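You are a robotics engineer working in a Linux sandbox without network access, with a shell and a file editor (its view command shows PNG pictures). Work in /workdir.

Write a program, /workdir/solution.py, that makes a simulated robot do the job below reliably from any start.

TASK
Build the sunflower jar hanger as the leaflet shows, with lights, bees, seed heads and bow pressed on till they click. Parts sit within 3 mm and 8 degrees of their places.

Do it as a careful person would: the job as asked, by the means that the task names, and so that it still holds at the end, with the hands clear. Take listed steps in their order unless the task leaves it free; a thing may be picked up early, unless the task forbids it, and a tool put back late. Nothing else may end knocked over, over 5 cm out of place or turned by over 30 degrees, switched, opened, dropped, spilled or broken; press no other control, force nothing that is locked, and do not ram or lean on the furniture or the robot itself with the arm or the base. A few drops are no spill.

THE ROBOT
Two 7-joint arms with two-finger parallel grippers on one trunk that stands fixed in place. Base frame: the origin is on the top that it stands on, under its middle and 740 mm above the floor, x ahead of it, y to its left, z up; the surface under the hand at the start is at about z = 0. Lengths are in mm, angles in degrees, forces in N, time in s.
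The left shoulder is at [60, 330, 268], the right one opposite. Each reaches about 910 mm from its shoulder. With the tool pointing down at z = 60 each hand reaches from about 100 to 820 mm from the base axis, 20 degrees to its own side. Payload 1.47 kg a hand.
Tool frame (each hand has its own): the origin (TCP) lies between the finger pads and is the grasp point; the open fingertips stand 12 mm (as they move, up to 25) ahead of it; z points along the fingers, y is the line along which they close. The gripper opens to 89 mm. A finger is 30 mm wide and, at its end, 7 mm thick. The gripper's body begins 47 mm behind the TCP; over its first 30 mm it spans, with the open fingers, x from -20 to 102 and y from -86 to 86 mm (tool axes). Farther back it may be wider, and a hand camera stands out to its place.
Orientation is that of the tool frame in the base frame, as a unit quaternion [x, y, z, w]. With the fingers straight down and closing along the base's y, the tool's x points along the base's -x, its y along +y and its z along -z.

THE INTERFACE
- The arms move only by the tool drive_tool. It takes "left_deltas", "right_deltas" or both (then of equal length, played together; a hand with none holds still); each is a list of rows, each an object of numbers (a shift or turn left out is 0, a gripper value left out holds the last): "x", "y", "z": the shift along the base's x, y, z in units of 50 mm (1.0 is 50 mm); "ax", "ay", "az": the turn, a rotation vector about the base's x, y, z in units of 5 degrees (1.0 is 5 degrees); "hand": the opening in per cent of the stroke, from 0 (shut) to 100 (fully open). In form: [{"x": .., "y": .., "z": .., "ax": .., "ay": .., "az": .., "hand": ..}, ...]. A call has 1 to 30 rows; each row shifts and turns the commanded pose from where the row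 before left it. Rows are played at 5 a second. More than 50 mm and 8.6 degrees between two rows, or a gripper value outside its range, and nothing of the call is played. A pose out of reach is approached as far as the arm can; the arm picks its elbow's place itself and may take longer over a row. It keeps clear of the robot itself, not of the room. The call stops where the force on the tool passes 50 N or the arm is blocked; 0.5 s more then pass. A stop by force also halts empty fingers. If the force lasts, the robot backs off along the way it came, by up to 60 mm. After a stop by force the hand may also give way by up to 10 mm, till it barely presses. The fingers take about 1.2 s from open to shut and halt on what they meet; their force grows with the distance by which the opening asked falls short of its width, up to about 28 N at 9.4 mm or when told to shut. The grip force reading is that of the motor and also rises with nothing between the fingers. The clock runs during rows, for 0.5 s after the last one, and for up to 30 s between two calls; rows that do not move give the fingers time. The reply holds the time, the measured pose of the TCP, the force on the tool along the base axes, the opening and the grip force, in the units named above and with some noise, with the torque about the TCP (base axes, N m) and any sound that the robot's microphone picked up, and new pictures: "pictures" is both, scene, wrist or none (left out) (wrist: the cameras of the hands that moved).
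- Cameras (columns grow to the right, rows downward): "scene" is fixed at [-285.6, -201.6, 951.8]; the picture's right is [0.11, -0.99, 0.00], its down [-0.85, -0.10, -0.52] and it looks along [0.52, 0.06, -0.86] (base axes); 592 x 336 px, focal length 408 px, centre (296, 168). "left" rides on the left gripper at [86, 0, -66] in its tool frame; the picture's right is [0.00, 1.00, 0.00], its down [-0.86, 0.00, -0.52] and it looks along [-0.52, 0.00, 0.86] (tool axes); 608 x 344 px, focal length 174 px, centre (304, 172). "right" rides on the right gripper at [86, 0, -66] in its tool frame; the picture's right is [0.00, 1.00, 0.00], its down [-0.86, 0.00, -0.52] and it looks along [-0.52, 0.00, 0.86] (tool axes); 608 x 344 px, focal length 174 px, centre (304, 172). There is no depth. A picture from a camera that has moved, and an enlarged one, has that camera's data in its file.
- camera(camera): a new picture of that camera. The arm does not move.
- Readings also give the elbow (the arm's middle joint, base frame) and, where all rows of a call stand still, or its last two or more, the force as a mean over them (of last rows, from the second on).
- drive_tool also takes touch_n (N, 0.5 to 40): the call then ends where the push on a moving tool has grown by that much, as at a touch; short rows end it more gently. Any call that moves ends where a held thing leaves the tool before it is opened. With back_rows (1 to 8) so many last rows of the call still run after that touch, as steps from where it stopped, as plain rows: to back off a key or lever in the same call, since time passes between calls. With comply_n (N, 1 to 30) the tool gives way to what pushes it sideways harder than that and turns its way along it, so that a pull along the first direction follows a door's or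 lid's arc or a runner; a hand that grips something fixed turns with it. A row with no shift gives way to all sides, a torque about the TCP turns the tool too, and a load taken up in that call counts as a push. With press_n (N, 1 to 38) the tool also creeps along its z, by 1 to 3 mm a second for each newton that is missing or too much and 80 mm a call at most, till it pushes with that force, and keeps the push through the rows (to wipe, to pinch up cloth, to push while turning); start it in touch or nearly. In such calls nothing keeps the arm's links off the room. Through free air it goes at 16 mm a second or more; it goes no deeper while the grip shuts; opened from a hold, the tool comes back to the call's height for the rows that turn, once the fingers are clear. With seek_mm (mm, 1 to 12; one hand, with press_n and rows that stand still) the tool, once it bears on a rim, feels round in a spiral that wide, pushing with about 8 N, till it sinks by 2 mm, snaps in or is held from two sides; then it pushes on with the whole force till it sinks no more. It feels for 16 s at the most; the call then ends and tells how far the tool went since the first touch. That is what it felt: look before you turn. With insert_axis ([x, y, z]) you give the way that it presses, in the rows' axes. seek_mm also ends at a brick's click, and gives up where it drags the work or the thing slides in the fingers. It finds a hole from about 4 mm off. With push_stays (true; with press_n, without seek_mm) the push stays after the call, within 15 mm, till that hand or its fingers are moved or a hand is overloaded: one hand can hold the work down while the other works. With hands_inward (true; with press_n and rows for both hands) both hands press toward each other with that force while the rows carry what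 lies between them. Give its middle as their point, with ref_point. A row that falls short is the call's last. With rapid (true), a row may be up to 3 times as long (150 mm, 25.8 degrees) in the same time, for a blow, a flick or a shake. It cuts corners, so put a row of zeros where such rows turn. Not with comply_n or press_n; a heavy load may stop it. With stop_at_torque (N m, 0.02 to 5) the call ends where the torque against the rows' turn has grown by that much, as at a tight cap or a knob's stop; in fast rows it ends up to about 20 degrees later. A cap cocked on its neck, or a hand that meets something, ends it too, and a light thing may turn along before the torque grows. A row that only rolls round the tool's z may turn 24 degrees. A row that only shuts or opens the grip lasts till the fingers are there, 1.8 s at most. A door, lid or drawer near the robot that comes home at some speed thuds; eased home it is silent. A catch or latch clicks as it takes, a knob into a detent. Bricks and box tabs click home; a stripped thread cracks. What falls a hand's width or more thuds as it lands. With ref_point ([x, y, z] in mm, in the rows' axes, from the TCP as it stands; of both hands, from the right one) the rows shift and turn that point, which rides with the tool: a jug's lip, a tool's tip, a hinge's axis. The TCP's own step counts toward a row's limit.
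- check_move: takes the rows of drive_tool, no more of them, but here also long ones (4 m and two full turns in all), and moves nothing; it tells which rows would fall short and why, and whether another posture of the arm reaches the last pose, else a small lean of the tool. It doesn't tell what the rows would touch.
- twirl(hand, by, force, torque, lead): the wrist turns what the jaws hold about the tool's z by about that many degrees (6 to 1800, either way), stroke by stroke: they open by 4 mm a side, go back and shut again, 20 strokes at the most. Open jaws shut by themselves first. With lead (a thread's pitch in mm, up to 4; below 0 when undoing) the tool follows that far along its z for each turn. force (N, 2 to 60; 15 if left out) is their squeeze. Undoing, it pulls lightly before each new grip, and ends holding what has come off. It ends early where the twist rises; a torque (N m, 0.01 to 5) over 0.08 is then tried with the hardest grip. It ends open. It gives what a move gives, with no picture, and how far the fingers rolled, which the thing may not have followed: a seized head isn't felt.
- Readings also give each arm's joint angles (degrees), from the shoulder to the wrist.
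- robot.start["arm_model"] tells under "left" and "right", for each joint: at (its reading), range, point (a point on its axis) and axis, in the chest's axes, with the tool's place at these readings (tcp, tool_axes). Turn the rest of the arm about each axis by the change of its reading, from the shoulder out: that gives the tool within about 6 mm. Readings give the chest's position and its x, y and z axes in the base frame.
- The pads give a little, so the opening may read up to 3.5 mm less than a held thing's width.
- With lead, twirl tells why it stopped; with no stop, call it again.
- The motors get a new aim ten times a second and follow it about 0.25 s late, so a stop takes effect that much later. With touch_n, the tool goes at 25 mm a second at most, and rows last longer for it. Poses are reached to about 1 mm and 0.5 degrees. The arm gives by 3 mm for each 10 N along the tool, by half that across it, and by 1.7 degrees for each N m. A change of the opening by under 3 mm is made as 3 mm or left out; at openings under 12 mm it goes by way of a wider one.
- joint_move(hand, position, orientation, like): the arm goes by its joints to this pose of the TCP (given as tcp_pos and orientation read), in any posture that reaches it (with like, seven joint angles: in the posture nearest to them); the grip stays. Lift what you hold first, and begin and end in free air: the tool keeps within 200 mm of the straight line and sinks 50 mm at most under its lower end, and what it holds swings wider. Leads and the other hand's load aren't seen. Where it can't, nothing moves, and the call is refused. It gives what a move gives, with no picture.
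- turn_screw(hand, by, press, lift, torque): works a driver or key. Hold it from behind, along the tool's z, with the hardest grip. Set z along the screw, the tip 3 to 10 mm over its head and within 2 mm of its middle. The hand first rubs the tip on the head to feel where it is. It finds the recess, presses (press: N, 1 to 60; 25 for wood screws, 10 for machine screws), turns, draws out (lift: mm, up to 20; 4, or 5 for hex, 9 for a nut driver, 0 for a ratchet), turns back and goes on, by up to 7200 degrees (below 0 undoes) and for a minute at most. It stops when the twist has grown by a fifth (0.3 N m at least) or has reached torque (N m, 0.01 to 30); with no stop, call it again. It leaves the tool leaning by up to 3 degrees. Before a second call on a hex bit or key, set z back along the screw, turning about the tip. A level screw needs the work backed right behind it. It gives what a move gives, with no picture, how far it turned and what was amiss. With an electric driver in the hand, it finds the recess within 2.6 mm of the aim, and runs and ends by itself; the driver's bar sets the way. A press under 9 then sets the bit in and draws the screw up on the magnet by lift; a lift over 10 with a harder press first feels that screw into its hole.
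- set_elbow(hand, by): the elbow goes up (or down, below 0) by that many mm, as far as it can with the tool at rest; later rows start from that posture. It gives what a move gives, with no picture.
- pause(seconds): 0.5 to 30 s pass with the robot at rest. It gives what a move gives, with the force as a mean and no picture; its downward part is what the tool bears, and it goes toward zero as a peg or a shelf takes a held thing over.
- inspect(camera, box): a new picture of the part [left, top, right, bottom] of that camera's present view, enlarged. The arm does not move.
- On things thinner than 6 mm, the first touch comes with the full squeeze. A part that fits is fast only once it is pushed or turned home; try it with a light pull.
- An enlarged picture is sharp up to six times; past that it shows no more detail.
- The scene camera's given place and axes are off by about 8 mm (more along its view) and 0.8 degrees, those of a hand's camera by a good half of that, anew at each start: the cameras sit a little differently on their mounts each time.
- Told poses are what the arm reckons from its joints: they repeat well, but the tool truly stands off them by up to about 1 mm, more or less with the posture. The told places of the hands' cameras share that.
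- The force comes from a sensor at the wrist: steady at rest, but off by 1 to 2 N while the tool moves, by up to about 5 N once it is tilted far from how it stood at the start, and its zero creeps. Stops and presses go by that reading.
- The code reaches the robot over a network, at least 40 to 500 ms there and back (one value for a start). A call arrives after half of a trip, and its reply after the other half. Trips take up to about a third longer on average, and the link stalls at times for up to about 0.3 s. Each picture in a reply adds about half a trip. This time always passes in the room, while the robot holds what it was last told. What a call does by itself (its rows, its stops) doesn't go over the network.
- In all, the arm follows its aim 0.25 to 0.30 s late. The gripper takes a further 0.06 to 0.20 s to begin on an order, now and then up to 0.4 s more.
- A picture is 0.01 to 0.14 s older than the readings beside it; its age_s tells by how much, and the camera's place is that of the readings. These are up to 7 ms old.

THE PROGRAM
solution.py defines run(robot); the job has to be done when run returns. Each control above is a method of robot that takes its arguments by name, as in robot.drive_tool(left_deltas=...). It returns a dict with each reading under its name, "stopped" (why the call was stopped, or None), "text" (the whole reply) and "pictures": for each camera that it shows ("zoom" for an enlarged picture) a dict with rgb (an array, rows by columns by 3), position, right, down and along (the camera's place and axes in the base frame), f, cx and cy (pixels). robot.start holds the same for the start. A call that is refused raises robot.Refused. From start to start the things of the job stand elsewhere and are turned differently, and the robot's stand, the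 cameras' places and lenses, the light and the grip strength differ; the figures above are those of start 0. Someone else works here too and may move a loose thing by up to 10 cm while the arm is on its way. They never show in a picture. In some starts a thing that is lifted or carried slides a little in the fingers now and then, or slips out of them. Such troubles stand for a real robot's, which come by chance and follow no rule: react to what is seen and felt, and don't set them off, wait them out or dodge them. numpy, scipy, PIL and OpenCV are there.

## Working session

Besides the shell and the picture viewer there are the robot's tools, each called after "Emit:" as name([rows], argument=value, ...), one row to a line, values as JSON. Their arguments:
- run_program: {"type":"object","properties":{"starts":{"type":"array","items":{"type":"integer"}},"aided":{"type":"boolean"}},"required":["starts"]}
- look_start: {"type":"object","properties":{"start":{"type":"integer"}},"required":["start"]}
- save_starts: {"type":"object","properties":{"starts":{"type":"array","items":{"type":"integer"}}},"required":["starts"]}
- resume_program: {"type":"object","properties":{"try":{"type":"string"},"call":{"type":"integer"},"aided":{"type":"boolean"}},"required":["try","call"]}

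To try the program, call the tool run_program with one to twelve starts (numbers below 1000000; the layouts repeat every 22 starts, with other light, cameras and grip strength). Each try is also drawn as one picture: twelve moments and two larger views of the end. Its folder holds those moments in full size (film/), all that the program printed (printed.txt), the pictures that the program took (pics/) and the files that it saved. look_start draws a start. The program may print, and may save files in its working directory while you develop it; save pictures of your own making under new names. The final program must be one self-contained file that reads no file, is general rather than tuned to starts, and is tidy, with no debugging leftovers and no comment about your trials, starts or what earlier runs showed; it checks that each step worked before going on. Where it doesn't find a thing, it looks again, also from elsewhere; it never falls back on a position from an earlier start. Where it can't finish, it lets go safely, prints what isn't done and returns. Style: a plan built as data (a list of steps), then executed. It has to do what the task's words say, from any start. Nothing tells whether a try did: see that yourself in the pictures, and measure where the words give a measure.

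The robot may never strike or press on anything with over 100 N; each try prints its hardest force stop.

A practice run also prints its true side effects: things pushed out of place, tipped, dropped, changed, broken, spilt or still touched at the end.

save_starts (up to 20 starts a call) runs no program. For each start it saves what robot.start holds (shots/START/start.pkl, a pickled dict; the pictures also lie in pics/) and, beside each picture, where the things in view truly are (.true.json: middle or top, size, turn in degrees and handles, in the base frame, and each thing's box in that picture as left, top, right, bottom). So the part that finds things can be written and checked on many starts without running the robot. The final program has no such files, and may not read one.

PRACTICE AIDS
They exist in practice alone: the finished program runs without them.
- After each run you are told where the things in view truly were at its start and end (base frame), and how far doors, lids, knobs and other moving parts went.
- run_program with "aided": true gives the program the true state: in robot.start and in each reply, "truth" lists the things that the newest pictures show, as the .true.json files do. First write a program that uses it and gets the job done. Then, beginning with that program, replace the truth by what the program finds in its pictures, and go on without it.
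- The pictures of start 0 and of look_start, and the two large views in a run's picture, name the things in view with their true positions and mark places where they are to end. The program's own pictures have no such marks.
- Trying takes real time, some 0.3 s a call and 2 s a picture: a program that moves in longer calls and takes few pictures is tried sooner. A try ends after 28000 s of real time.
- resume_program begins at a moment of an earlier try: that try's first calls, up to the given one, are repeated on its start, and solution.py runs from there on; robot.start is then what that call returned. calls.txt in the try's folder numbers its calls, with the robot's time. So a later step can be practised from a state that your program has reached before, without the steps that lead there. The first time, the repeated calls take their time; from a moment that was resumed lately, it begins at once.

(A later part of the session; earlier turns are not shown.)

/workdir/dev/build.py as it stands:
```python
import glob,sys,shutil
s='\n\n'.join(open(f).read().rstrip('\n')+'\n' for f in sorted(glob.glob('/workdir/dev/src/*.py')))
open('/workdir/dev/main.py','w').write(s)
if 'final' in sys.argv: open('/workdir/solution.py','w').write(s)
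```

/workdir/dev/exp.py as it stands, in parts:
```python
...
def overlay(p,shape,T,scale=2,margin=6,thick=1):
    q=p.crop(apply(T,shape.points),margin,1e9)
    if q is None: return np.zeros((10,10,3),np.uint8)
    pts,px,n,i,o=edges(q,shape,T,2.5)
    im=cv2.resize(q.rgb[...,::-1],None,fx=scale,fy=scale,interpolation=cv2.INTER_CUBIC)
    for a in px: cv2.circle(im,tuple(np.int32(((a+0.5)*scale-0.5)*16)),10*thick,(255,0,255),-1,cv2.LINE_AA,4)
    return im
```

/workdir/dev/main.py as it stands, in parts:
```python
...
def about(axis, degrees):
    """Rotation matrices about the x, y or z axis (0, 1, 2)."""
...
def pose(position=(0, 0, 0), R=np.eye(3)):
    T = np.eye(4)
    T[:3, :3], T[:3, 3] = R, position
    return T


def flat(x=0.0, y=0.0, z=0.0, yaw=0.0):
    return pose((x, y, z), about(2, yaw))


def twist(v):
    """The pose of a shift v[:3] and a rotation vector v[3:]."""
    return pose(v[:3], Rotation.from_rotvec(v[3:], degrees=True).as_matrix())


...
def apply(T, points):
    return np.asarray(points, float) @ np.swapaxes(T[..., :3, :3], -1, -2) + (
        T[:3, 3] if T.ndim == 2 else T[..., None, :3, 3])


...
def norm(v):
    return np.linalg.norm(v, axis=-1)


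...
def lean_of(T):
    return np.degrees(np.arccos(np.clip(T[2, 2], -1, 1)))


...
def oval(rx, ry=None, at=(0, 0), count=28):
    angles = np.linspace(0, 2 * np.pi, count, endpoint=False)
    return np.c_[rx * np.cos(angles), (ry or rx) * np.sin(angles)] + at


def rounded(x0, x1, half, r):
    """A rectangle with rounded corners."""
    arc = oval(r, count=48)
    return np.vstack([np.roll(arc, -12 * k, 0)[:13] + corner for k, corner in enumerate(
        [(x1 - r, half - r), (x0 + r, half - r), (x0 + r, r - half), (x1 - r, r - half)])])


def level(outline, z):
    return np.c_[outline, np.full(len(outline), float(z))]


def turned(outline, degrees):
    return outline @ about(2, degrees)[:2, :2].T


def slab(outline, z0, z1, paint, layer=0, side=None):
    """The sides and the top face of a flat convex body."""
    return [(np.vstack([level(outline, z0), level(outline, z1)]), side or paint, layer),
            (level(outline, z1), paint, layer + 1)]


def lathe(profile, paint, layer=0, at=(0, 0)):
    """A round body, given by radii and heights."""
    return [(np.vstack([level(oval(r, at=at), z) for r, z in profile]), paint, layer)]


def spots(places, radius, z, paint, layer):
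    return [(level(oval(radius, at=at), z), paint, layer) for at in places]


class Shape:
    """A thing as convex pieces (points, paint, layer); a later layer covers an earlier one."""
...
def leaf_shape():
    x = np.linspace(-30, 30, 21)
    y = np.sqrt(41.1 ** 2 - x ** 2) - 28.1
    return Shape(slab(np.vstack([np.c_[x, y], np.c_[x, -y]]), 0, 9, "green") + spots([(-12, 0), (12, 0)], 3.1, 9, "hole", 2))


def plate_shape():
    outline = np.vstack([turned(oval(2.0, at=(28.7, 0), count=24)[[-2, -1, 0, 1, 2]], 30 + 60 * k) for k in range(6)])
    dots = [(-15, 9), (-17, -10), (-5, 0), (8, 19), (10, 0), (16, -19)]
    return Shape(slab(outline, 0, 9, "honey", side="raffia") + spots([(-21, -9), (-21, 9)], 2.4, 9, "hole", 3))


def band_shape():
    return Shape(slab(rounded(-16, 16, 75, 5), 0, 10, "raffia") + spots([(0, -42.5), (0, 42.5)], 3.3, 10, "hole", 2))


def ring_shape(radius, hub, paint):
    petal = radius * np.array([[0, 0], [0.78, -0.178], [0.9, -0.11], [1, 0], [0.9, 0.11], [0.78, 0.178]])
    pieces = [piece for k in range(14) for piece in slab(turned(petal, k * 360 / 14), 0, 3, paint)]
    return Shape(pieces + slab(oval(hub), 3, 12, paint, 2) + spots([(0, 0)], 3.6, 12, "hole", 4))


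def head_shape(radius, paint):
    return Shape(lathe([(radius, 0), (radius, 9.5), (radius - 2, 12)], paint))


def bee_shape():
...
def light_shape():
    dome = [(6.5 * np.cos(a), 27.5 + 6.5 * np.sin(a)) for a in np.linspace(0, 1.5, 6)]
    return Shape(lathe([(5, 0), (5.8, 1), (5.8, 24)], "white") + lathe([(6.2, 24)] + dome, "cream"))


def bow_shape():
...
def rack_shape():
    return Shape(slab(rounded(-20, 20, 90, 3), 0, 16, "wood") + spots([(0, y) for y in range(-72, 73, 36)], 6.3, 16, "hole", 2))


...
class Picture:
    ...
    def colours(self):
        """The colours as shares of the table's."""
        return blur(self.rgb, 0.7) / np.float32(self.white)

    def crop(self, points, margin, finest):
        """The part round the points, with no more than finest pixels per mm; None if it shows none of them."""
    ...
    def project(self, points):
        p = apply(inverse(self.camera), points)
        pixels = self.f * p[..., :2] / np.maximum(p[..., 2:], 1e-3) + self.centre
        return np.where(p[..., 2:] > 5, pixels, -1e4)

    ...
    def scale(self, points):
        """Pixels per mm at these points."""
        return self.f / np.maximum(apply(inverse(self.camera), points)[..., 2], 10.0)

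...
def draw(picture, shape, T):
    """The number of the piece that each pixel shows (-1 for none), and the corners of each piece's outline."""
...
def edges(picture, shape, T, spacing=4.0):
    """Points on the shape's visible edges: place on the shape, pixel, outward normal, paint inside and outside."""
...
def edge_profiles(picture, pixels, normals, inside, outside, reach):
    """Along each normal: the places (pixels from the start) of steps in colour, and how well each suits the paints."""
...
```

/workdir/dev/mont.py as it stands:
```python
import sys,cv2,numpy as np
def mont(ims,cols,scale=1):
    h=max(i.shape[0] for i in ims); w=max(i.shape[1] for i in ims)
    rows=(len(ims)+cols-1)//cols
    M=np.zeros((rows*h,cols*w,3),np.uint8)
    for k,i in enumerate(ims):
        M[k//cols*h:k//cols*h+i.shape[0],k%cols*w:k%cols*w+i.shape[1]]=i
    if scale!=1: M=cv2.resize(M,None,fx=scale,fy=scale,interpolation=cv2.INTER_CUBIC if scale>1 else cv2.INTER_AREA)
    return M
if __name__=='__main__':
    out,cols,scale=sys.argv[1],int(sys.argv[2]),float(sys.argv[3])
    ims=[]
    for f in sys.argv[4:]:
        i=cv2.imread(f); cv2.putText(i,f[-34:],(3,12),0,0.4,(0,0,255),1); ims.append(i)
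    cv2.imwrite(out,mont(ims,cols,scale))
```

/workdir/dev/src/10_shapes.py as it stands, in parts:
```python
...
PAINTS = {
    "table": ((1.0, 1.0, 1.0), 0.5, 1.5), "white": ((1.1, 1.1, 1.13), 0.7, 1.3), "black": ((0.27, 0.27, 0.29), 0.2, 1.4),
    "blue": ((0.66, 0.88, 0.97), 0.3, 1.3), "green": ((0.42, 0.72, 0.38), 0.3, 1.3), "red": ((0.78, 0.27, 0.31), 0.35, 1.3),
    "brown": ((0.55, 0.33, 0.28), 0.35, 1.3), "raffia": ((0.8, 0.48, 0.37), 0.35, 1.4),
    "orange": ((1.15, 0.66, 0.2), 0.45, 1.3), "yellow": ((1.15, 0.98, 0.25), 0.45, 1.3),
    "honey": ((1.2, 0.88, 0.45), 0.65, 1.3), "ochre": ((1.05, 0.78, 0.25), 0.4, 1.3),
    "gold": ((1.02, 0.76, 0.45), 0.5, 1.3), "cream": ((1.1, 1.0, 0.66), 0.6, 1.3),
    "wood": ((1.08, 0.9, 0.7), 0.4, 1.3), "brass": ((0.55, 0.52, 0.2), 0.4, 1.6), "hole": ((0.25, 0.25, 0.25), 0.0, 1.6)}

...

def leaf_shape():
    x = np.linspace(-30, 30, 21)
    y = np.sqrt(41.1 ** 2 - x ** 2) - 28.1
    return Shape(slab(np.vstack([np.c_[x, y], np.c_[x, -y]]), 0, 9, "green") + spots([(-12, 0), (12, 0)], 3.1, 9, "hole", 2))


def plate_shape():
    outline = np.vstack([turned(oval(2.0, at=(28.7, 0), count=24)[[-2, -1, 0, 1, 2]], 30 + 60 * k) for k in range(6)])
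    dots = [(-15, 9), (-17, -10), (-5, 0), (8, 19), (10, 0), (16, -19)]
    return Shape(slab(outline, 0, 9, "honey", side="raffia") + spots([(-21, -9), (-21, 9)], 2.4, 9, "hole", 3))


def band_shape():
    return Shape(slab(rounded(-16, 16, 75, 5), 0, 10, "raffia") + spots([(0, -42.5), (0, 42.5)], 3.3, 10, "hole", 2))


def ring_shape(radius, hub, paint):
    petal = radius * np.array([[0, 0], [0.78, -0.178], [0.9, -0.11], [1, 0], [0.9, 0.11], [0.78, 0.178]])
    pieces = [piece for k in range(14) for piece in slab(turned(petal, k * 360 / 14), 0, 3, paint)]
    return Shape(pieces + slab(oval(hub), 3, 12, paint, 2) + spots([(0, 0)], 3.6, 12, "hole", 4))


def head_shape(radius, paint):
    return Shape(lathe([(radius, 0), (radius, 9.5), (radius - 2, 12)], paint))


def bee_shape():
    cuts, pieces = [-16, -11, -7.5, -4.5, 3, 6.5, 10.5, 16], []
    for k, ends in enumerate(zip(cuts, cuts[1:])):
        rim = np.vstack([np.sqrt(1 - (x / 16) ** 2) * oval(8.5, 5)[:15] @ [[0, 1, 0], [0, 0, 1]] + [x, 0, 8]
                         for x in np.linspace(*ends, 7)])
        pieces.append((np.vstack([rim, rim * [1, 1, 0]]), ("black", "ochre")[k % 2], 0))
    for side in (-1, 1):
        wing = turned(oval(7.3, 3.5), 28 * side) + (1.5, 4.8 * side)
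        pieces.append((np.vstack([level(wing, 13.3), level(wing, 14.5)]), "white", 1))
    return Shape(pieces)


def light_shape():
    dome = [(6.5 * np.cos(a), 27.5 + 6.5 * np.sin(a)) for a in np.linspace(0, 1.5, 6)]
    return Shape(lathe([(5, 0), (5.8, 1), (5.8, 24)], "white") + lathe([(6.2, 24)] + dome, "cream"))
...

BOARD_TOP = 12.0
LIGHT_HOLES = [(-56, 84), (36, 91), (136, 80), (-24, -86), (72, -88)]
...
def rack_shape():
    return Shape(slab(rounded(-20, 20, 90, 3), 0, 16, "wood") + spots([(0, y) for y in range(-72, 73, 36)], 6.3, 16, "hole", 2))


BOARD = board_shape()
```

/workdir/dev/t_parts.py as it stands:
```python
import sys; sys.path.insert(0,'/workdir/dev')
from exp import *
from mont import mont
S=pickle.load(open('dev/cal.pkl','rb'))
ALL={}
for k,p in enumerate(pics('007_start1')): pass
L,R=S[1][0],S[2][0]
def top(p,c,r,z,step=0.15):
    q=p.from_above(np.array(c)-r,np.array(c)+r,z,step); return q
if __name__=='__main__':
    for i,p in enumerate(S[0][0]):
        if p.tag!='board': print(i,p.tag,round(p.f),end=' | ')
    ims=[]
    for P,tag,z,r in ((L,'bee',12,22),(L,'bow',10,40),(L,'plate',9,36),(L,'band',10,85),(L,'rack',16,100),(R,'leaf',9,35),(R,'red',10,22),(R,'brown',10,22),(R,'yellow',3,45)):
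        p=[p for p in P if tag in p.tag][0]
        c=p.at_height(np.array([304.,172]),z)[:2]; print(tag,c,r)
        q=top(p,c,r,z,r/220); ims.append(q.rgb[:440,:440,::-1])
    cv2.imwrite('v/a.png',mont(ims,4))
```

View /workdir/v/a.png

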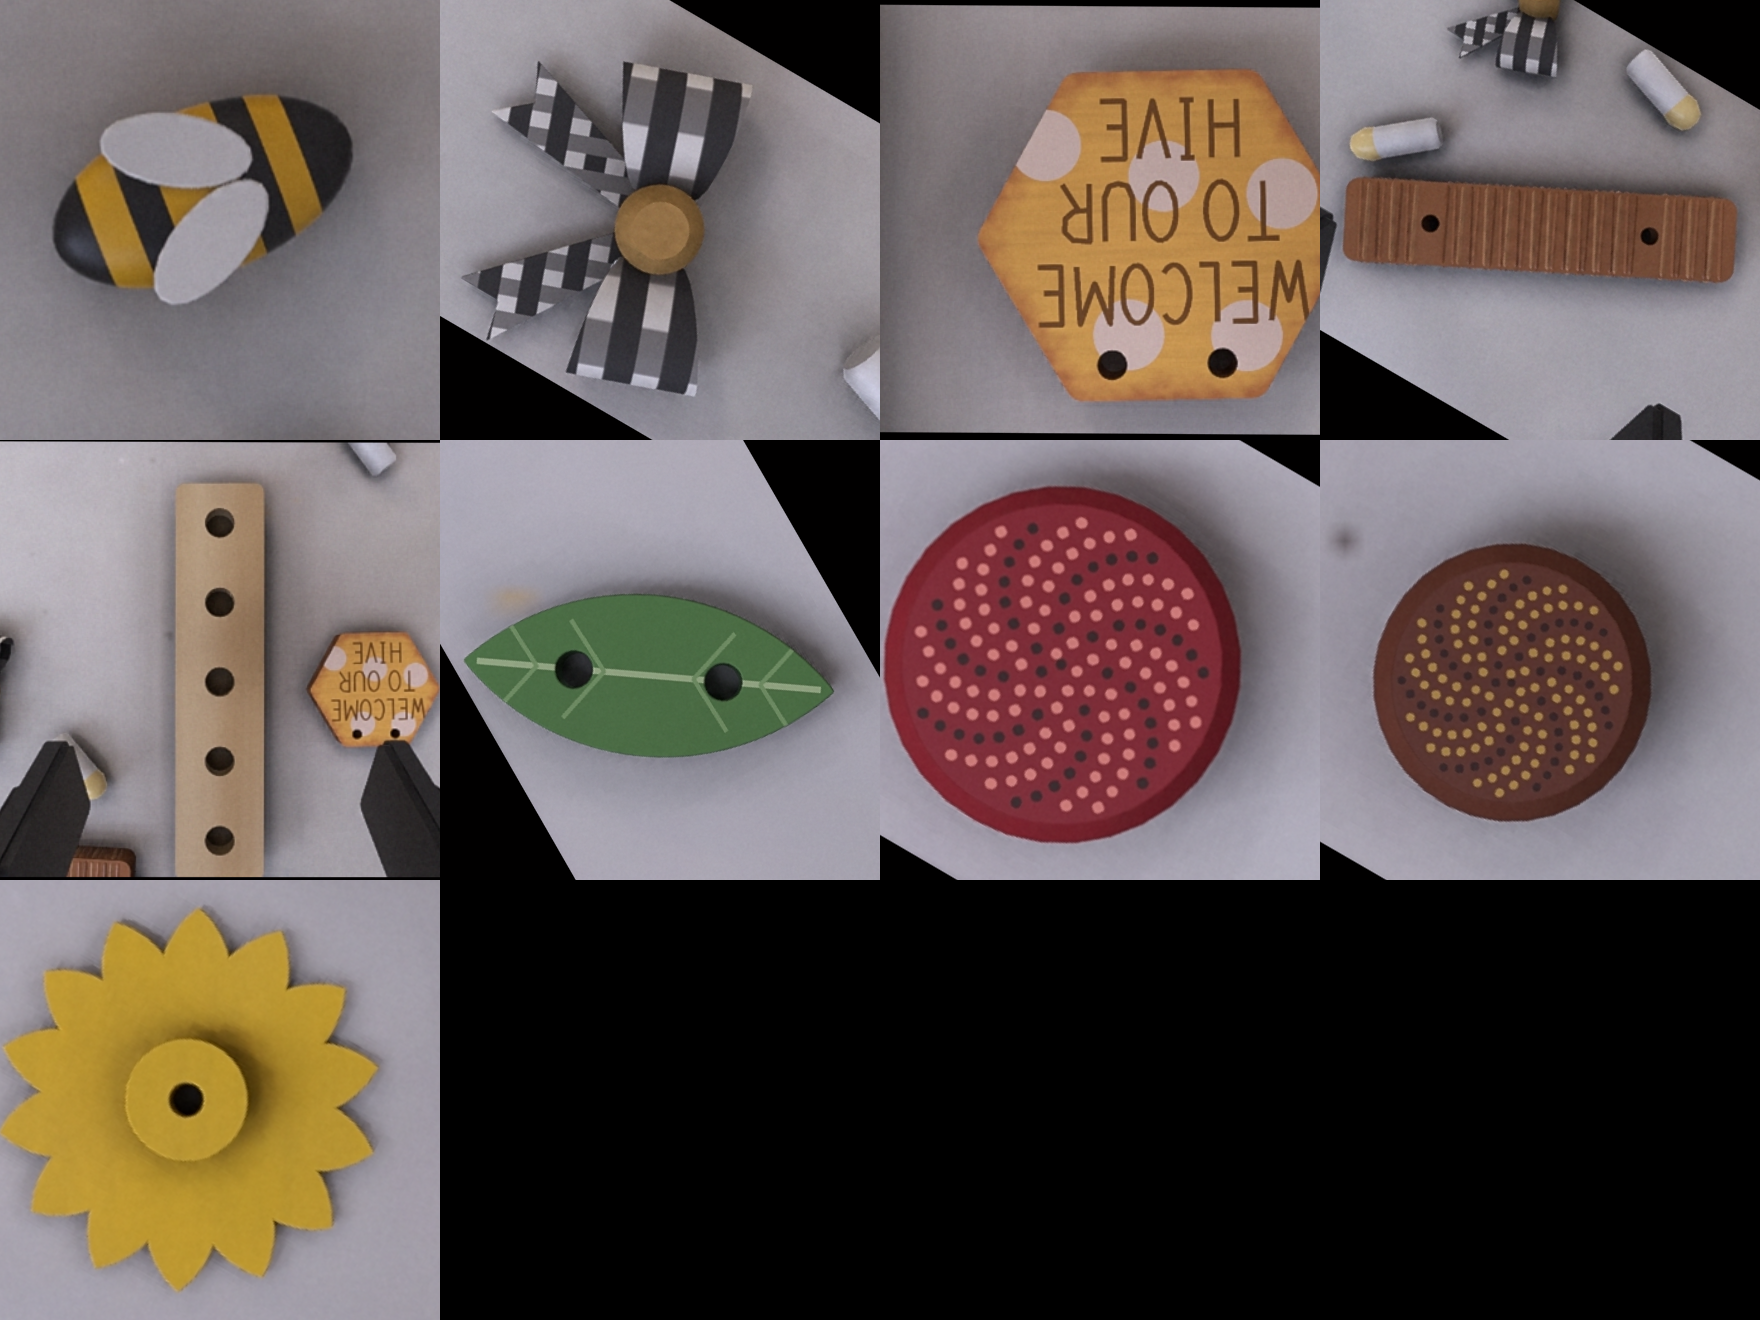

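```bash
cd /workdir; cat > dev/t_parts2.py <<'E'
import sys; sys.path.insert(0,'/workdir/dev')
from t_parts import *
P5=S[0][0]
lie=flat(z=6.2)@pose(R=about(1,-90))@flat(z=-27.5)
items=dict(bee=([p for p in L if p.tag=='bee'],bee_shape(),flat(446.4,31.6,0.56,195.7)),
 bow=([p for p in L if p.tag=='bow'][:5],bow_shape(),flat(265.6,154,0.56,172)),
 plate=([p for p in L if 'plate' in p.tag],plate_shape(),flat(456.5,155.4,0.56,91)),
 band=([p for p in L if 'band' in p.tag],band_shape(),flat(265.7,64,0.56,-93)),
 rack=([p for p in L if 'rack' in p.tag],rack_shape(),flat(383.3,160,0.56,0)),
 light=([p for p in L if p.tag=='bow'][2:]+[p for p in L if 'band' in p.tag],light_shape(),flat(198.2,97.7,0.56,8)@lie),
 leaf=([p for p in R if 'leaf' in p.tag],leaf_shape(),flat(359.4,-566.2,-0.87,-5)),
 red=([p for p in R if 'red' in p.tag],head_shape(18,'red'),flat(295.5,-511.1,-0.87)),
 brown=([p for p in R if 'brown' in p.tag],head_shape(14,'brown'),flat(424.3,-445.6,-0.87)),
 ly=([p for p in R if 'yellow' in p.tag],ring_shape(40,12,'yellow'),flat(468.9,-546.1,-0.87,87)))
def run(name,scale=2):
    V,sh,T=items[name]
    x,f=fit(V,sh,lambda x,p:T@twist(x),[3,3,3,.5,.5,8] if name!='light' else [3,3,3,8,8,1],(3,1.5,0.7,0.7)); T=T@twist(x)
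    y,g=fit(V,sh,lambda x,p:T@twist(x[:6])@np.diag([*(1+x[6:]/100),1]),[2,2,2,.5,.5,5,5,5,15],(1.5,0.7,0.7))
    print(name,x,'%.2f'%f,'| scaled',y,'%.2f'%g)
    return V,sh,T
if __name__=='__main__':
    ims=[]
    for name in sys.argv[1:]:
        V,sh,T=run(name)
        for p in V[:int(4)]:
            q=p.crop(apply(T,sh.points),4,1e9)
            if q is None: continue
            ims.append(overlay(p,sh,T,min(450/q.rgb.shape[1],380/q.rgb.shape[0]),4))
    cv2.imwrite('v/a.png',mont(ims,4))
E
python3 dev/t_parts2.py bee bow light plate
```

```text
bee [ 0.44  0.09  0.74 -0.03  0.17  6.48] 0.49 | scaled [ 0.29  0.09 -0.09  0.13  0.   -0.01  3.14  0.35  2.08] 0.55
bow [ 1.    0.88 -0.33 -0.12  0.02  1.15] 0.23 | scaled [ 0.31  0.16 -0.67 -0.35 -0.12 -0.22  7.29 -5.06  8.35] 0.29
light [ 0.11  0.59 -0.78  1.97  0.64 -0.01] 0.44 | scaled [-0.09  0.01  0.08 -0.05  0.09 -1.51  1.52  3.8  -0.38] 0.47
plate [ 0.51 -0.11  0.17  0.16 -0.11  0.14] 0.74 | scaled [ 0.03 -0.04  0.08  0.04  0.14  0.   -0.44 -0.23 -1.56] 0.74
```

View /workdir/v/a.png

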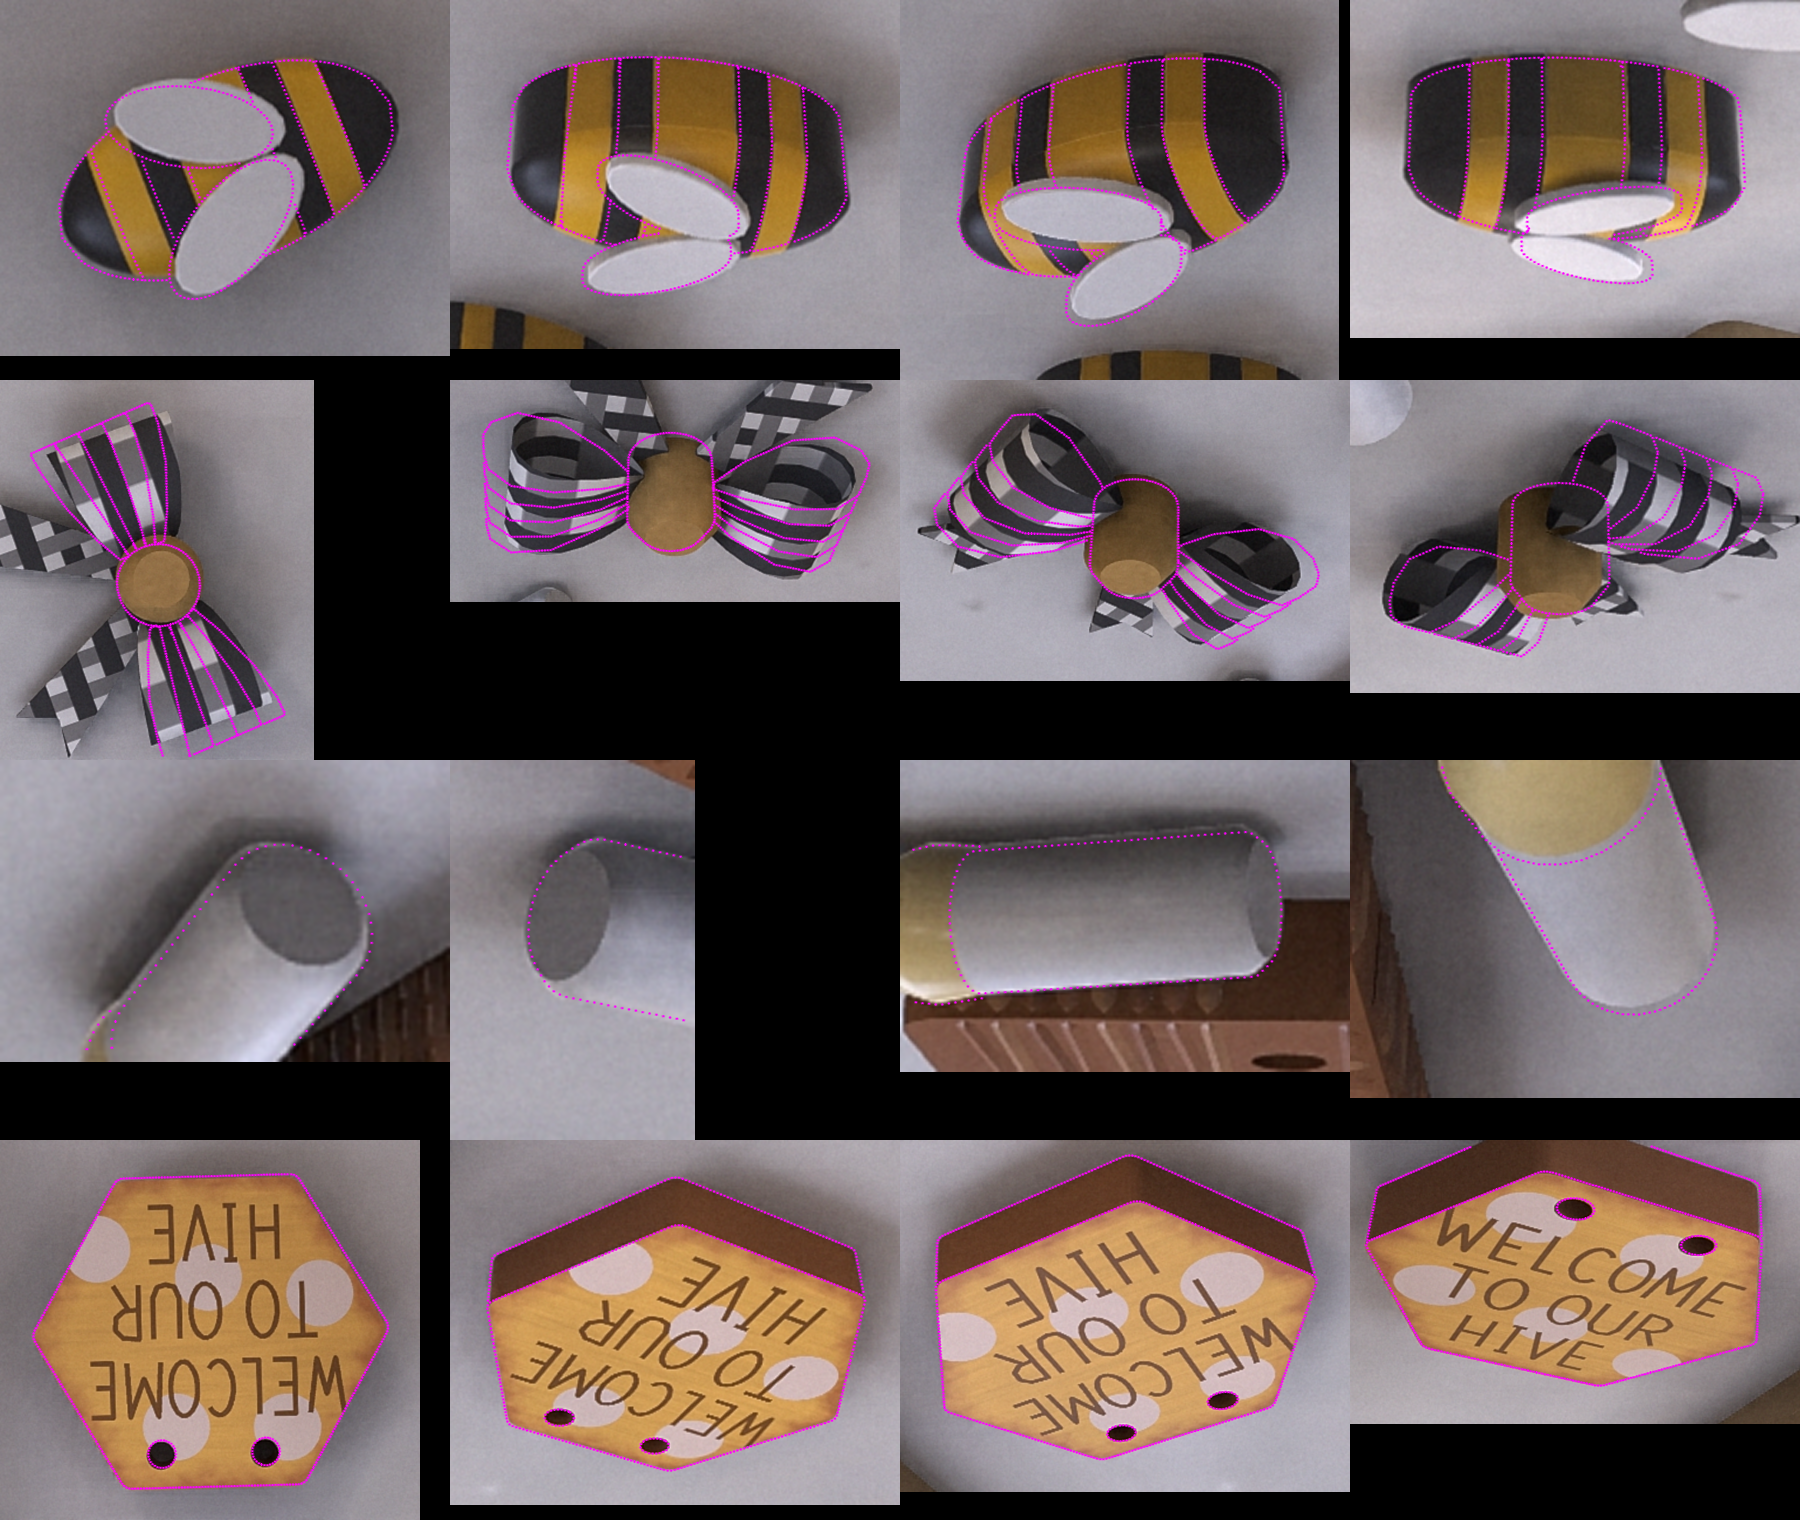

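```bash
cd /workdir; cat > dev/t_tune.py <<'E'
import sys; sys.path.insert(0,'/workdir/dev')
from t_parts2 import *
def bee(c1,c2,c3,c4,c5,c6,a,b,h,dome,rx,ry,ang,cx,cy,wz,roll,th):
    cuts,pieces=[-a,c1,c2,c3,c4,c5,c6,a],[]
    for k, ends in enumerate(zip(cuts, cuts[1:])):
        rim = np.vstack([np.sqrt(max(1 - (x / a) ** 2,0)) * oval(b, dome)[:15] @ [[0, 1, 0], [0, 0, 1]] + [x, 0, h] for x in np.linspace(*ends, 7)])
        pieces.append((np.vstack([rim, rim * [1, 1, 0]]), ("black", "ochre")[k % 2], 0))
    wing=apply(flat(cx,cy,wz,ang)@pose(R=about(0,roll)),np.vstack([level(oval(rx,ry),z) for z in (0,th)]))
    return Shape(pieces+[(wing*[1,s,1],'white',1) for s in (-1,1)])
def light(r,l,R,c,ch,r0):
    dome=[(R*np.cos(a),c+R*np.sin(a)) for a in np.linspace(0,1.5,6)]
    return Shape(lathe([(r-ch,0),(r,ch*1.5),(r,l)],'white')+lathe([(r0,l)]+dome,'cream'))
def bow(r,h,rt,H,y1,y2,y3,w0,w1,w2,w3,t0,t1,t2,t3,zc):
    pieces=lathe([(r,0),(r,h),(rt,H)],'gold',2)
    y,half,top=np.array([[7,y1,y2,y3],[w0,w1,w2,w3],[t0,t1,t2,t3]])
    for side in (-1,1):
        for k in range(6):
            pieces.append((np.vstack([np.c_[half*(e/3-1),side*y,zc+s*top] for e in (k,k+1) for s in (-1,1)]),("black","table")[k%2],1))
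    return Shape(pieces)
def ring(R,v,mx,my,t,hub,H,hole,paint='yellow'):
    petal=R*np.array([[0,0],[v*.975,-v*.2225],[mx,-my],[1,0],[mx,my],[v*.975,v*.2225]])
    return Shape([q for k in range(14) for q in slab(turned(petal,k*360/14),0,t,paint)]+slab(oval(hub),t,H,paint,2)+spots([(0,0)],hole,H,'hole',4))
def leaf(a,b,t,hx,hr):
    R=(a*a+b*b)/2/b; x=np.linspace(-a,a,21); y=np.sqrt(R*R-x*x)-(R-b)
    return Shape(slab(np.vstack([np.c_[x,y],np.c_[x,-y]]),0,t,'green')+spots([(-hx,0),(hx,0)],hr,t,'hole',2))
def band(a,b,r,t,hy,hr): return Shape(slab(rounded(-a,a,b,r),0,t,'raffia')+spots([(0,-hy),(0,hy)],hr,t,'hole',2))
def rack(a,b,t,d,hr): return Shape(slab(rounded(-a,a,b,3),0,t,'wood')+spots([(0,k*d) for k in range(-2,3)],hr,t,'hole',2))
def head(paint): return lambda r,h,rt,H: Shape(lathe([(r,0),(r,h),(rt,H)],paint))
M=dict(bee=(bee,[-10.3,-6.8,-3.5,3.8,7.3,11.3,16.3,8.5,8,5.3,7.2,3.6,28,1,4.6,13.3,5,1.1]),
 light=(light,[5.9,24.5,6.5,27.5,.8,6]),bow=(bow,[8,13,5.3,17,14,23,28.5,5,9,11,11.5,2,5,7,3,8]),
 ly=(ring,[40,.77,.9,.11,3,12,12,3.5]),leaf=(leaf,[30,13,9,12,3]),band=(band,[16,75,5,10,42,3.5]),rack=(rack,[20,90,16,36,6.3]),red=(head('red'),[18,9.5,16,12]),brown=(head('brown'),[14,9.5,12,12]))
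def tune(name,V,T,f,x0):
    x0=np.array(x0,float); x=x0.copy(); poses=[T]*len(V)
    for reach in (2,1.2,0.7,0.7):
        sh=f(*x); y,g=fit(V,sh,lambda y,p:T@twist(y),[2,2,.4,.3,.3,5] if name!='light' else [2,2,2,5,5,1],(reach,)); T=T@twist(y)
        rows=[];rhs=[]
        shs=[f(*(x+1e-3*e)) for e in np.eye(len(x))]
        for whole in V:
            p=whole.crop(apply(T,sh.points),6,7/reach)
            if p is None: continue
            pts,px,n,i,o=edges(p,sh,T,3)
            if len(pts)<8: continue
            # move of each edge point = interpolation between the two nearest corners
            d,k=cKDTree(sh.points).query(pts,2); w=(1/(d+1e-3)); w/=w.sum(1,keepdims=True)
            sc=p.scale(apply(T,pts))[:,None]
            J=np.array([((p.project(apply(T,pts+((s.points-sh.points)[k]*w[...,None]).sum(1)))-px)*n).sum(1)/1e-3 for s in shs]+[((p.project(apply(T@twist(1e-3*e),pts))-px)*n).sum(1)/1e-3 for e in np.eye(6)]).T/sc
            at,wo=edge_profiles(p,px,n,i,o,8); at=at/sc
            W=wo/(1+(at/(reach/2))**2)**2; b=W.argmax(1); r=np.arange(len(b)); ww=np.sqrt(W[r,b])*4
            rows.append(J*ww[:,None]); rhs.append(at[r,b]*ww)
        pri=np.r_[1/np.where(abs(x0)<1,0.05,np.maximum(1,abs(x0)*.05)),1,1,3,3,3,1]
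        dx=np.linalg.lstsq(np.vstack(rows+[np.diag(pri)]),np.concatenate(rhs+[np.r_[x0-x,np.zeros(6)]*pri]),rcond=None)[0]
        x+=dx[:-6]; T=T@twist(dx[-6:])
    print(name,dict(zip(f.__code__.co_varnames,x.round(2).tolist())),'%.2f'%g,T[:3,3],'lean %.1f'%lean_of(T))
    return f(*x),T
if __name__=='__main__':
    ims=[]
    for name in sys.argv[1:]:
        V,_,T=items[name]
        if name=='bee': T=T@flat(yaw=6.5)
        sh,T=tune(name,V,T,*M[name])
        for p in V[:4]:
            q=p.crop(apply(T,sh.points),4,1e9)
            if q is not None: ims.append(overlay(p,sh,T,min(450/q.rgb.shape[1],380/q.rgb.shape[0]),4))
    cv2.imwrite('v/a.png',mont(ims,4))
E
python3 dev/t_tune.py light leaf band rack red brown; python3 dev/t_tune.py bee bow ly
```

```text
light {'r': 6.05, 'l': 23.88, 'R': 6.57, 'c': 27.88, 'ch': 0.83, 'r0': 6.37} 0.47 [226.   102.21   6.57] lean 89.0
leaf {'a': 29.86, 'b': 12.93, 't': 8.67, 'hx': 11.98, 'hr': 2.98} 0.85 [ 359.27 -566.09   -0.73] lean 0.1
band {'a': 15.95, 'b': 74.83, 'r': 5.33, 't': 10.6, 'hy': 41.92, 'hr': 3.43} 0.81 [265.87  64.27   1.38] lean 0.3
rack {'a': 19.94, 'b': 89.91, 't': 15.98, 'd': 36.04, 'hr': 6.52} 0.67 [383.01 159.79   0.41] lean 0.2
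red {'r': 17.93, 'h': 9.23, 'rt': 14.54, 'H': 12.25} 0.93 [ 295.38 -511.14    0.12] lean 0.6
brown {'r': 13.95, 'h': 9.26, 'rt': 11.22, 'H': 11.78} 0.94 [ 424.39 -445.64   -0.08] lean 0.5
bee {'c1': -10.55, 'c2': -7.1, 'c3': -3.86, 'c4': 3.9, 'c5': 7.46, 'c6': 11.56, 'a': 15.93, 'b': 8.36, 'h': 8.79, 'dome': 5.05, 'rx': 7.55, 'ry': 3.65, 'ang': 27.72, 'cx': 1.01, 'cy': 4.81, 'wz': 13.33, 'roll': 3.1, 'th': 1.19} 0.75 [446.29  31.56   0.87] lean 0.4
bow {'r': 8.01, 'h': 11.96, 'rt': 5.0, 'H': 15.98, 'y1': 13.35, 'y2': 23.05, 'y3': 28.52, 'w0': 5.73, 'w1': 8.77, 'w2': 10.38, 'w3': 10.76, 't0': 1.48, 't1': 4.97, 't2': 7.08, 't3': 2.77, 'zc': 7.14} 0.33 [265.42 154.16   0.81] lean 0.6
ly {'R': 39.82, 'v': 0.78, 'mx': 0.9, 'my': 0.1, 't': 2.52, 'hub': 11.99, 'H': 11.46, 'hole': 3.07} 0.75 [ 469.03 -546.21   -0.65] lean 0.0
```

View /workdir/v/a.png

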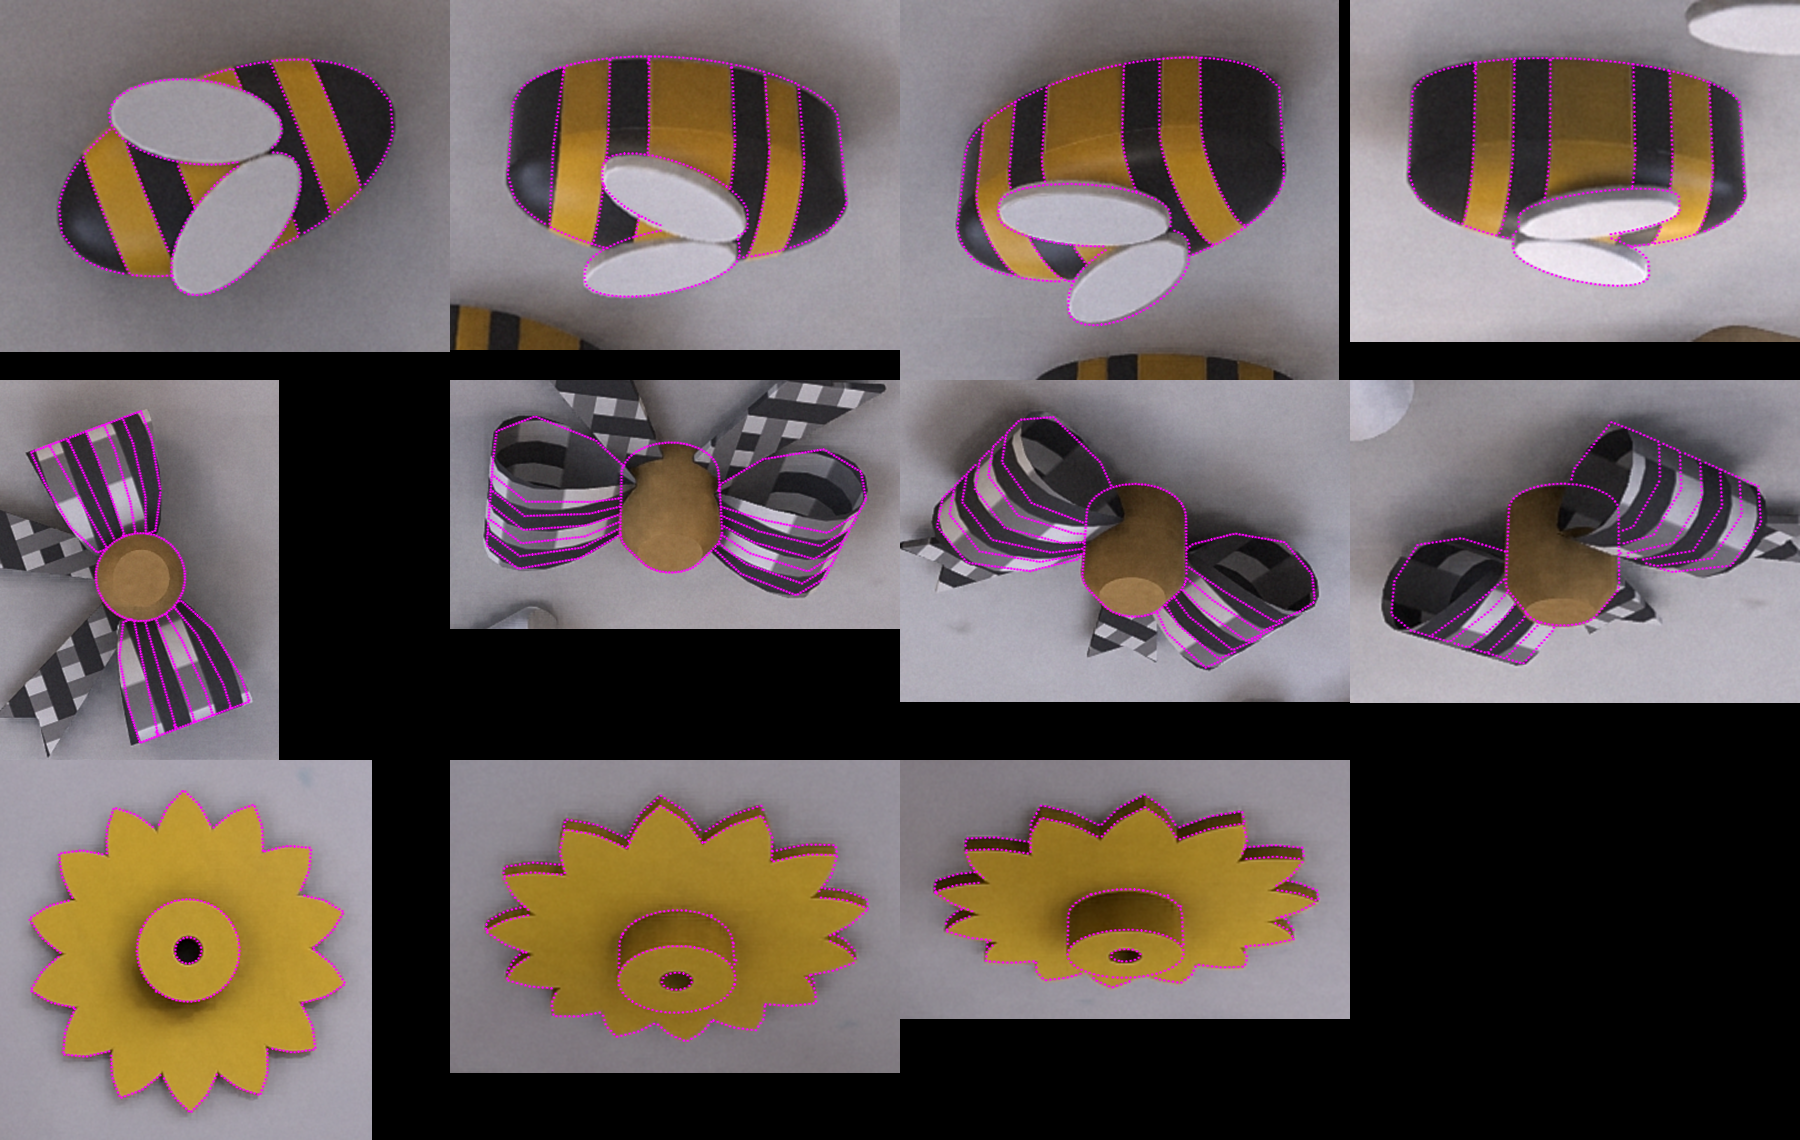

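```bash
cd /workdir; python3 - <<'E'
p='/workdir/dev/src/10_shapes.py'; s=open(p).read()
a=s.index('def leaf_shape'); b=s.index('BOARD_TOP = 12.0')
s=s[:a]+'''def leaf_shape():
    x = np.linspace(-30, 30, 21)
    y = np.sqrt(41.1 ** 2 - x ** 2) - 28.1
    return Shape(slab(np.vstack([np.c_[x, y], np.c_[x, -y]]), 0, 9, "green") + spots([(-12, 0), (12, 0)], 3, 9, "hole", 2))


def plate_shape():
    outline = np.vstack([turned(oval(2.0, at=(28.7, 0), count=24)[[-2, -1, 0, 1, 2]], 30 + 60 * k) for k in range(6)])
    dots = [(-16.2, 6.3), (-16.2, -13.0), (6.8, -19.0), (10.0, 0.0)]
    return Shape(slab(outline, 0, 9, "honey", side="raffia") + spots(dots, 5.7, 9, "pink", 2)
                 + spots([(-21, -9), (-21, 9)], 2.4, 9, "hole", 3))


def band_shape():
    return Shape(slab(rounded(-16, 16, 75, 5.3), 0.3, 11, "raffia") + spots([(0, -42), (0, 42)], 3.45, 11, "hole", 2))


def ring_shape(radius, paint):
    petal = radius * np.array([[0, 0], [0.7605, -0.1736], [0.9, -0.1], [1, 0], [0.9, 0.1], [0.7605, 0.1736]])
    pieces = [piece for k in range(14) for piece in slab(turned(petal, k * 360 / 14), 0, 3, paint)]
    return Shape(pieces + slab(oval(12), 3, 12, paint, 2) + spots([(0, 0)], 3.4, 12, "hole", 4))


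def head_shape(radius, paint):
    return Shape(lathe([(radius, 0), (radius, 9.3), (radius - 3, 12)], paint))


def bee_shape():
    cuts, pieces = [-16, -10.55, -7.1, -3.85, 3.9, 7.45, 11.55, 16], []
    for k, ends in enumerate(zip(cuts, cuts[1:])):
        rim = np.vstack([np.sqrt(1 - (x / 16) ** 2) * oval(8.4, 5)[:15] @ [[0, 1, 0], [0, 0, 1]] + [x, 0, 9]
                         for x in np.linspace(*ends, 7)])
        pieces.append((np.vstack([rim, rim * [1, 1, 0]]), ("black", "ochre")[k % 2], 0))
    wing = turned(oval(7.5, 3.65), 28) + (1, 4.8)
    return Shape(pieces + [(np.vstack([level(wing, 13.5), level(wing, 14.7)]) * [1, side, 1], "white", 1) for side in (-1, 1)])


def light_shape(T=np.eye(4)):
    dome = [(6.55 * np.cos(a), 27.6 + 6.55 * np.sin(a)) for a in np.linspace(0, 1.5, 6)]
    pieces = lathe([(5.1, 0), (6, 1.2), (6, 23.8)], "white") + lathe([(6.35, 23.8)] + dome, "cream")
    return Shape([(apply(T, points), paint, layer) for points, paint, layer in pieces])


def bow_shape():
    y, half, top = np.array([[7, 13.4, 23, 28.5], [5.7, 8.8, 10.4, 10.8], [1.5, 5, 7, 2.8]])
    loop = np.vstack([np.c_[a * half, y, 7.2 + b * top] for a in (-1, 1) for b in (-1, 1)])
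    tail = np.array([[7, 2, 4], [5, 8, 4], [27, 26, 2], [34, 15, 2]], float)
    pieces = [(cloth * [1, side, 1], "check", layer) for layer, cloth in enumerate((tail, loop)) for side in (-1, 1)]
    return Shape(pieces + lathe([(8, 8), (8, 12), (5, 16)], "gold", 2) + spots([(0, 0)], 5, 16, "gold", 3))


'''+s[b:]
s=s.replace('for y in range(-72, 73, 36)], 6.3,','for y in range(-72, 73, 36)], 6.5,')
s=s.replace('''    "wood": (''','''    "pink": ((1.25, 1.1, 1.1), 0.75, 1.2), "check": ((0.5, 0.5, 0.52), 0.2, 1.4),\n    "wood": (''')
open(p,'w').write(s)
p='/workdir/dev/t_parts2.py'; s=open(p).read()
s=s.replace("ring_shape(40,12,'yellow')","ring_shape(40,'yellow')").replace("195.7","202")
open(p,'w').write(s)
E
python3 dev/build.py; cat > dev/t_paint.py <<'E'
import sys; sys.path.insert(0,'/workdir/dev')
from t_parts2 import *
import collections
C=collections.defaultdict(list)
def gather(p,sh,T):
    q=p.crop(apply(T,sh.points),8,2)
    if q is None: return
    lab,_=draw(q,sh,T); pa=sh.paints[lab]
    for k in np.unique(pa):
        m=cv2.erode(((pa==k)&(q.hidden==0)).astype(np.uint8),np.ones((3,3)))>0
        if m.sum()>3: C[list(PAINTS)[k] if k>=0 else 'table'].append(q.colours[m][np.random.randint(0,m.sum(),200)])
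def report():
    for k,v in C.items():
        v=np.vstack(v); b=v[norm(v)>np.median(norm(v))]; c=np.median(b,0); s=v@c/(c@c); r=norm(v-s[:,None]*c)
        print(k,c,'shade',np.percentile(s,[2,10,50,98]),'off',np.percentile(r,[50,80,95]))
if __name__=='__main__':
    for name in items:
        V,sh,T=run(name)
        for p in V: gather(p,sh,T)
    for P,B in S:
        for p in P:
            if p.tag=='board' and p.f<200: gather(p,BOARD,B)
    report()
E
python3 dev/t_paint.py;  python3 dev/t_parts2.py bow plate >/dev/null
```

```text
bee [ 0.09 -0.01  0.22  0.22 -0.2  -0.38] 0.75 | scaled [ 0.01 -0.02  0.06 -0.02 -0.08 -0.02 -0.08 -0.39 -1.26] 0.76
bow [ 0.22 -0.05  0.28  0.16 -0.24 -2.79] 0.49 | scaled [ 0.01  0.    0.2   0.02  0.   -0.25  1.12  0.38 -1.98] 0.49
plate [ 0.46 -0.15  0.18  0.1  -0.08 -0.02] 0.72 | scaled [ 0.05 -0.01  0.09  0.05  0.07  0.01 -0.25 -0.17 -1.49] 0.71
band [-0.3   0.11  0.46  0.05  0.42 -0.29] 0.81 | scaled [-0.02  0.04  0.13 -0.1   0.04 -0.07 -0.06 -0.22 -1.6 ] 0.81
rack [-0.31 -0.27 -0.18  0.08 -0.05 -0.01] 0.67 | scaled [-0.02  0.01  0.17 -0.01  0.11 -0.01  0.39 -0.03 -1.25] 0.67
light [-0.11  0.55 -0.61  1.91  0.9  -0.08] 0.47 | scaled [-0.07 -0.02 -0.09 -0.03  0.15 -2.73  0.52  1.02  0.56] 0.47
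leaf [-0.05  0.15 -0.22 -0.13  0.17  0.18] 0.83 | scaled [-0.08 -0.05  0.36  0.17 -0.13 -0.19 -0.38 -0.55 -3.75] 0.85
red [-0.07  0.02  1.02 -0.18  0.17 -1.95] 0.94 | scaled [-0.03 -0.01  0.02  0.07  0.14  0.21 -0.39 -0.43 -0.57] 0.94
brown [ 0.06 -0.    0.72 -0.42 -0.1  -2.93] 0.93 | scaled [ 0.02 -0.03  0.05 -0.1  -0.11  0.33 -0.56 -0.05 -0.39] 0.93
ly [-0.07 -0.15 -0.22  0.23  0.2  -0.17] 0.74 | scaled [-0.04 -0.01  0.19 -0.08 -0.13  0.02 -0.54 -0.62 -4.05] 0.75
table [1.02 1.02 1.02] shade [0.33 0.62 0.93 1.14] off [0.01 0.03 0.12]
white [1.16 1.17 1.19] shade [0.38 0.47 0.87 1.08] off [0.02 0.04 0.06]
black [0.29 0.28 0.29] shade [0.62 0.67 0.84 1.8 ] off [0.01 0.02 0.06]
ochre [1.09 0.84 0.27] shade [0.47 0.51 0.81 1.18] off [0.04 0.06 0.16]
gold [0.91 0.72 0.44] shade [0.45 0.58 0.83 1.06] off [0.02 0.04 0.07]
check [0.72 0.72 0.72] shade [0.21 0.31 0.61 1.62] off [0.01 0.02 0.05]
honey [1.3  1.03 0.58] shade [0.64 0.74 0.93 1.17] off [0.05 0.07 0.11]
pink [1.31 1.21 1.15] shade [0.57 0.71 0.95 1.11] off [0.01 0.05 0.11]
hole [0.26 0.29 0.28] shade [0.17 0.35 0.74 1.57] off [0.09 0.13 0.26]
raffia [0.72 0.49 0.35] shade [0.42 0.58 0.8  1.4 ] off [0.03 0.05 0.1 ]
wood [0.97 0.86 0.71] shade [0.46 0.62 0.89 1.11] off [0.04 0.07 0.1 ]
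cream [1.2  1.11 0.85] shade [0.46 0.58 0.91 1.12] off [0.05 0.09 0.16]
green [0.44 0.65 0.39] shade [0.25 0.33 0.92 1.38] off [0.01 0.02 0.06]
red [0.72 0.29 0.32] shade [0.31 0.49 0.88 1.38] off [0.04 0.06 0.07]
brown [0.56 0.36 0.27] shade [0.29 0.46 0.87 1.27] off [0.03 0.03 0.04]
yellow [1.14 0.95 0.29] shade [0.4  0.7  0.95 1.04] off [0.02 0.04 0.08]
blue [0.69 0.92 1.  ] shade [0.76 0.85 0.95 1.1 ] off [0.02 0.03 0.04]
brass [0.51 0.59 0.54] shade [0.61 0.68 0.86 1.2 ] off [0.06 0.11 0.18]
```

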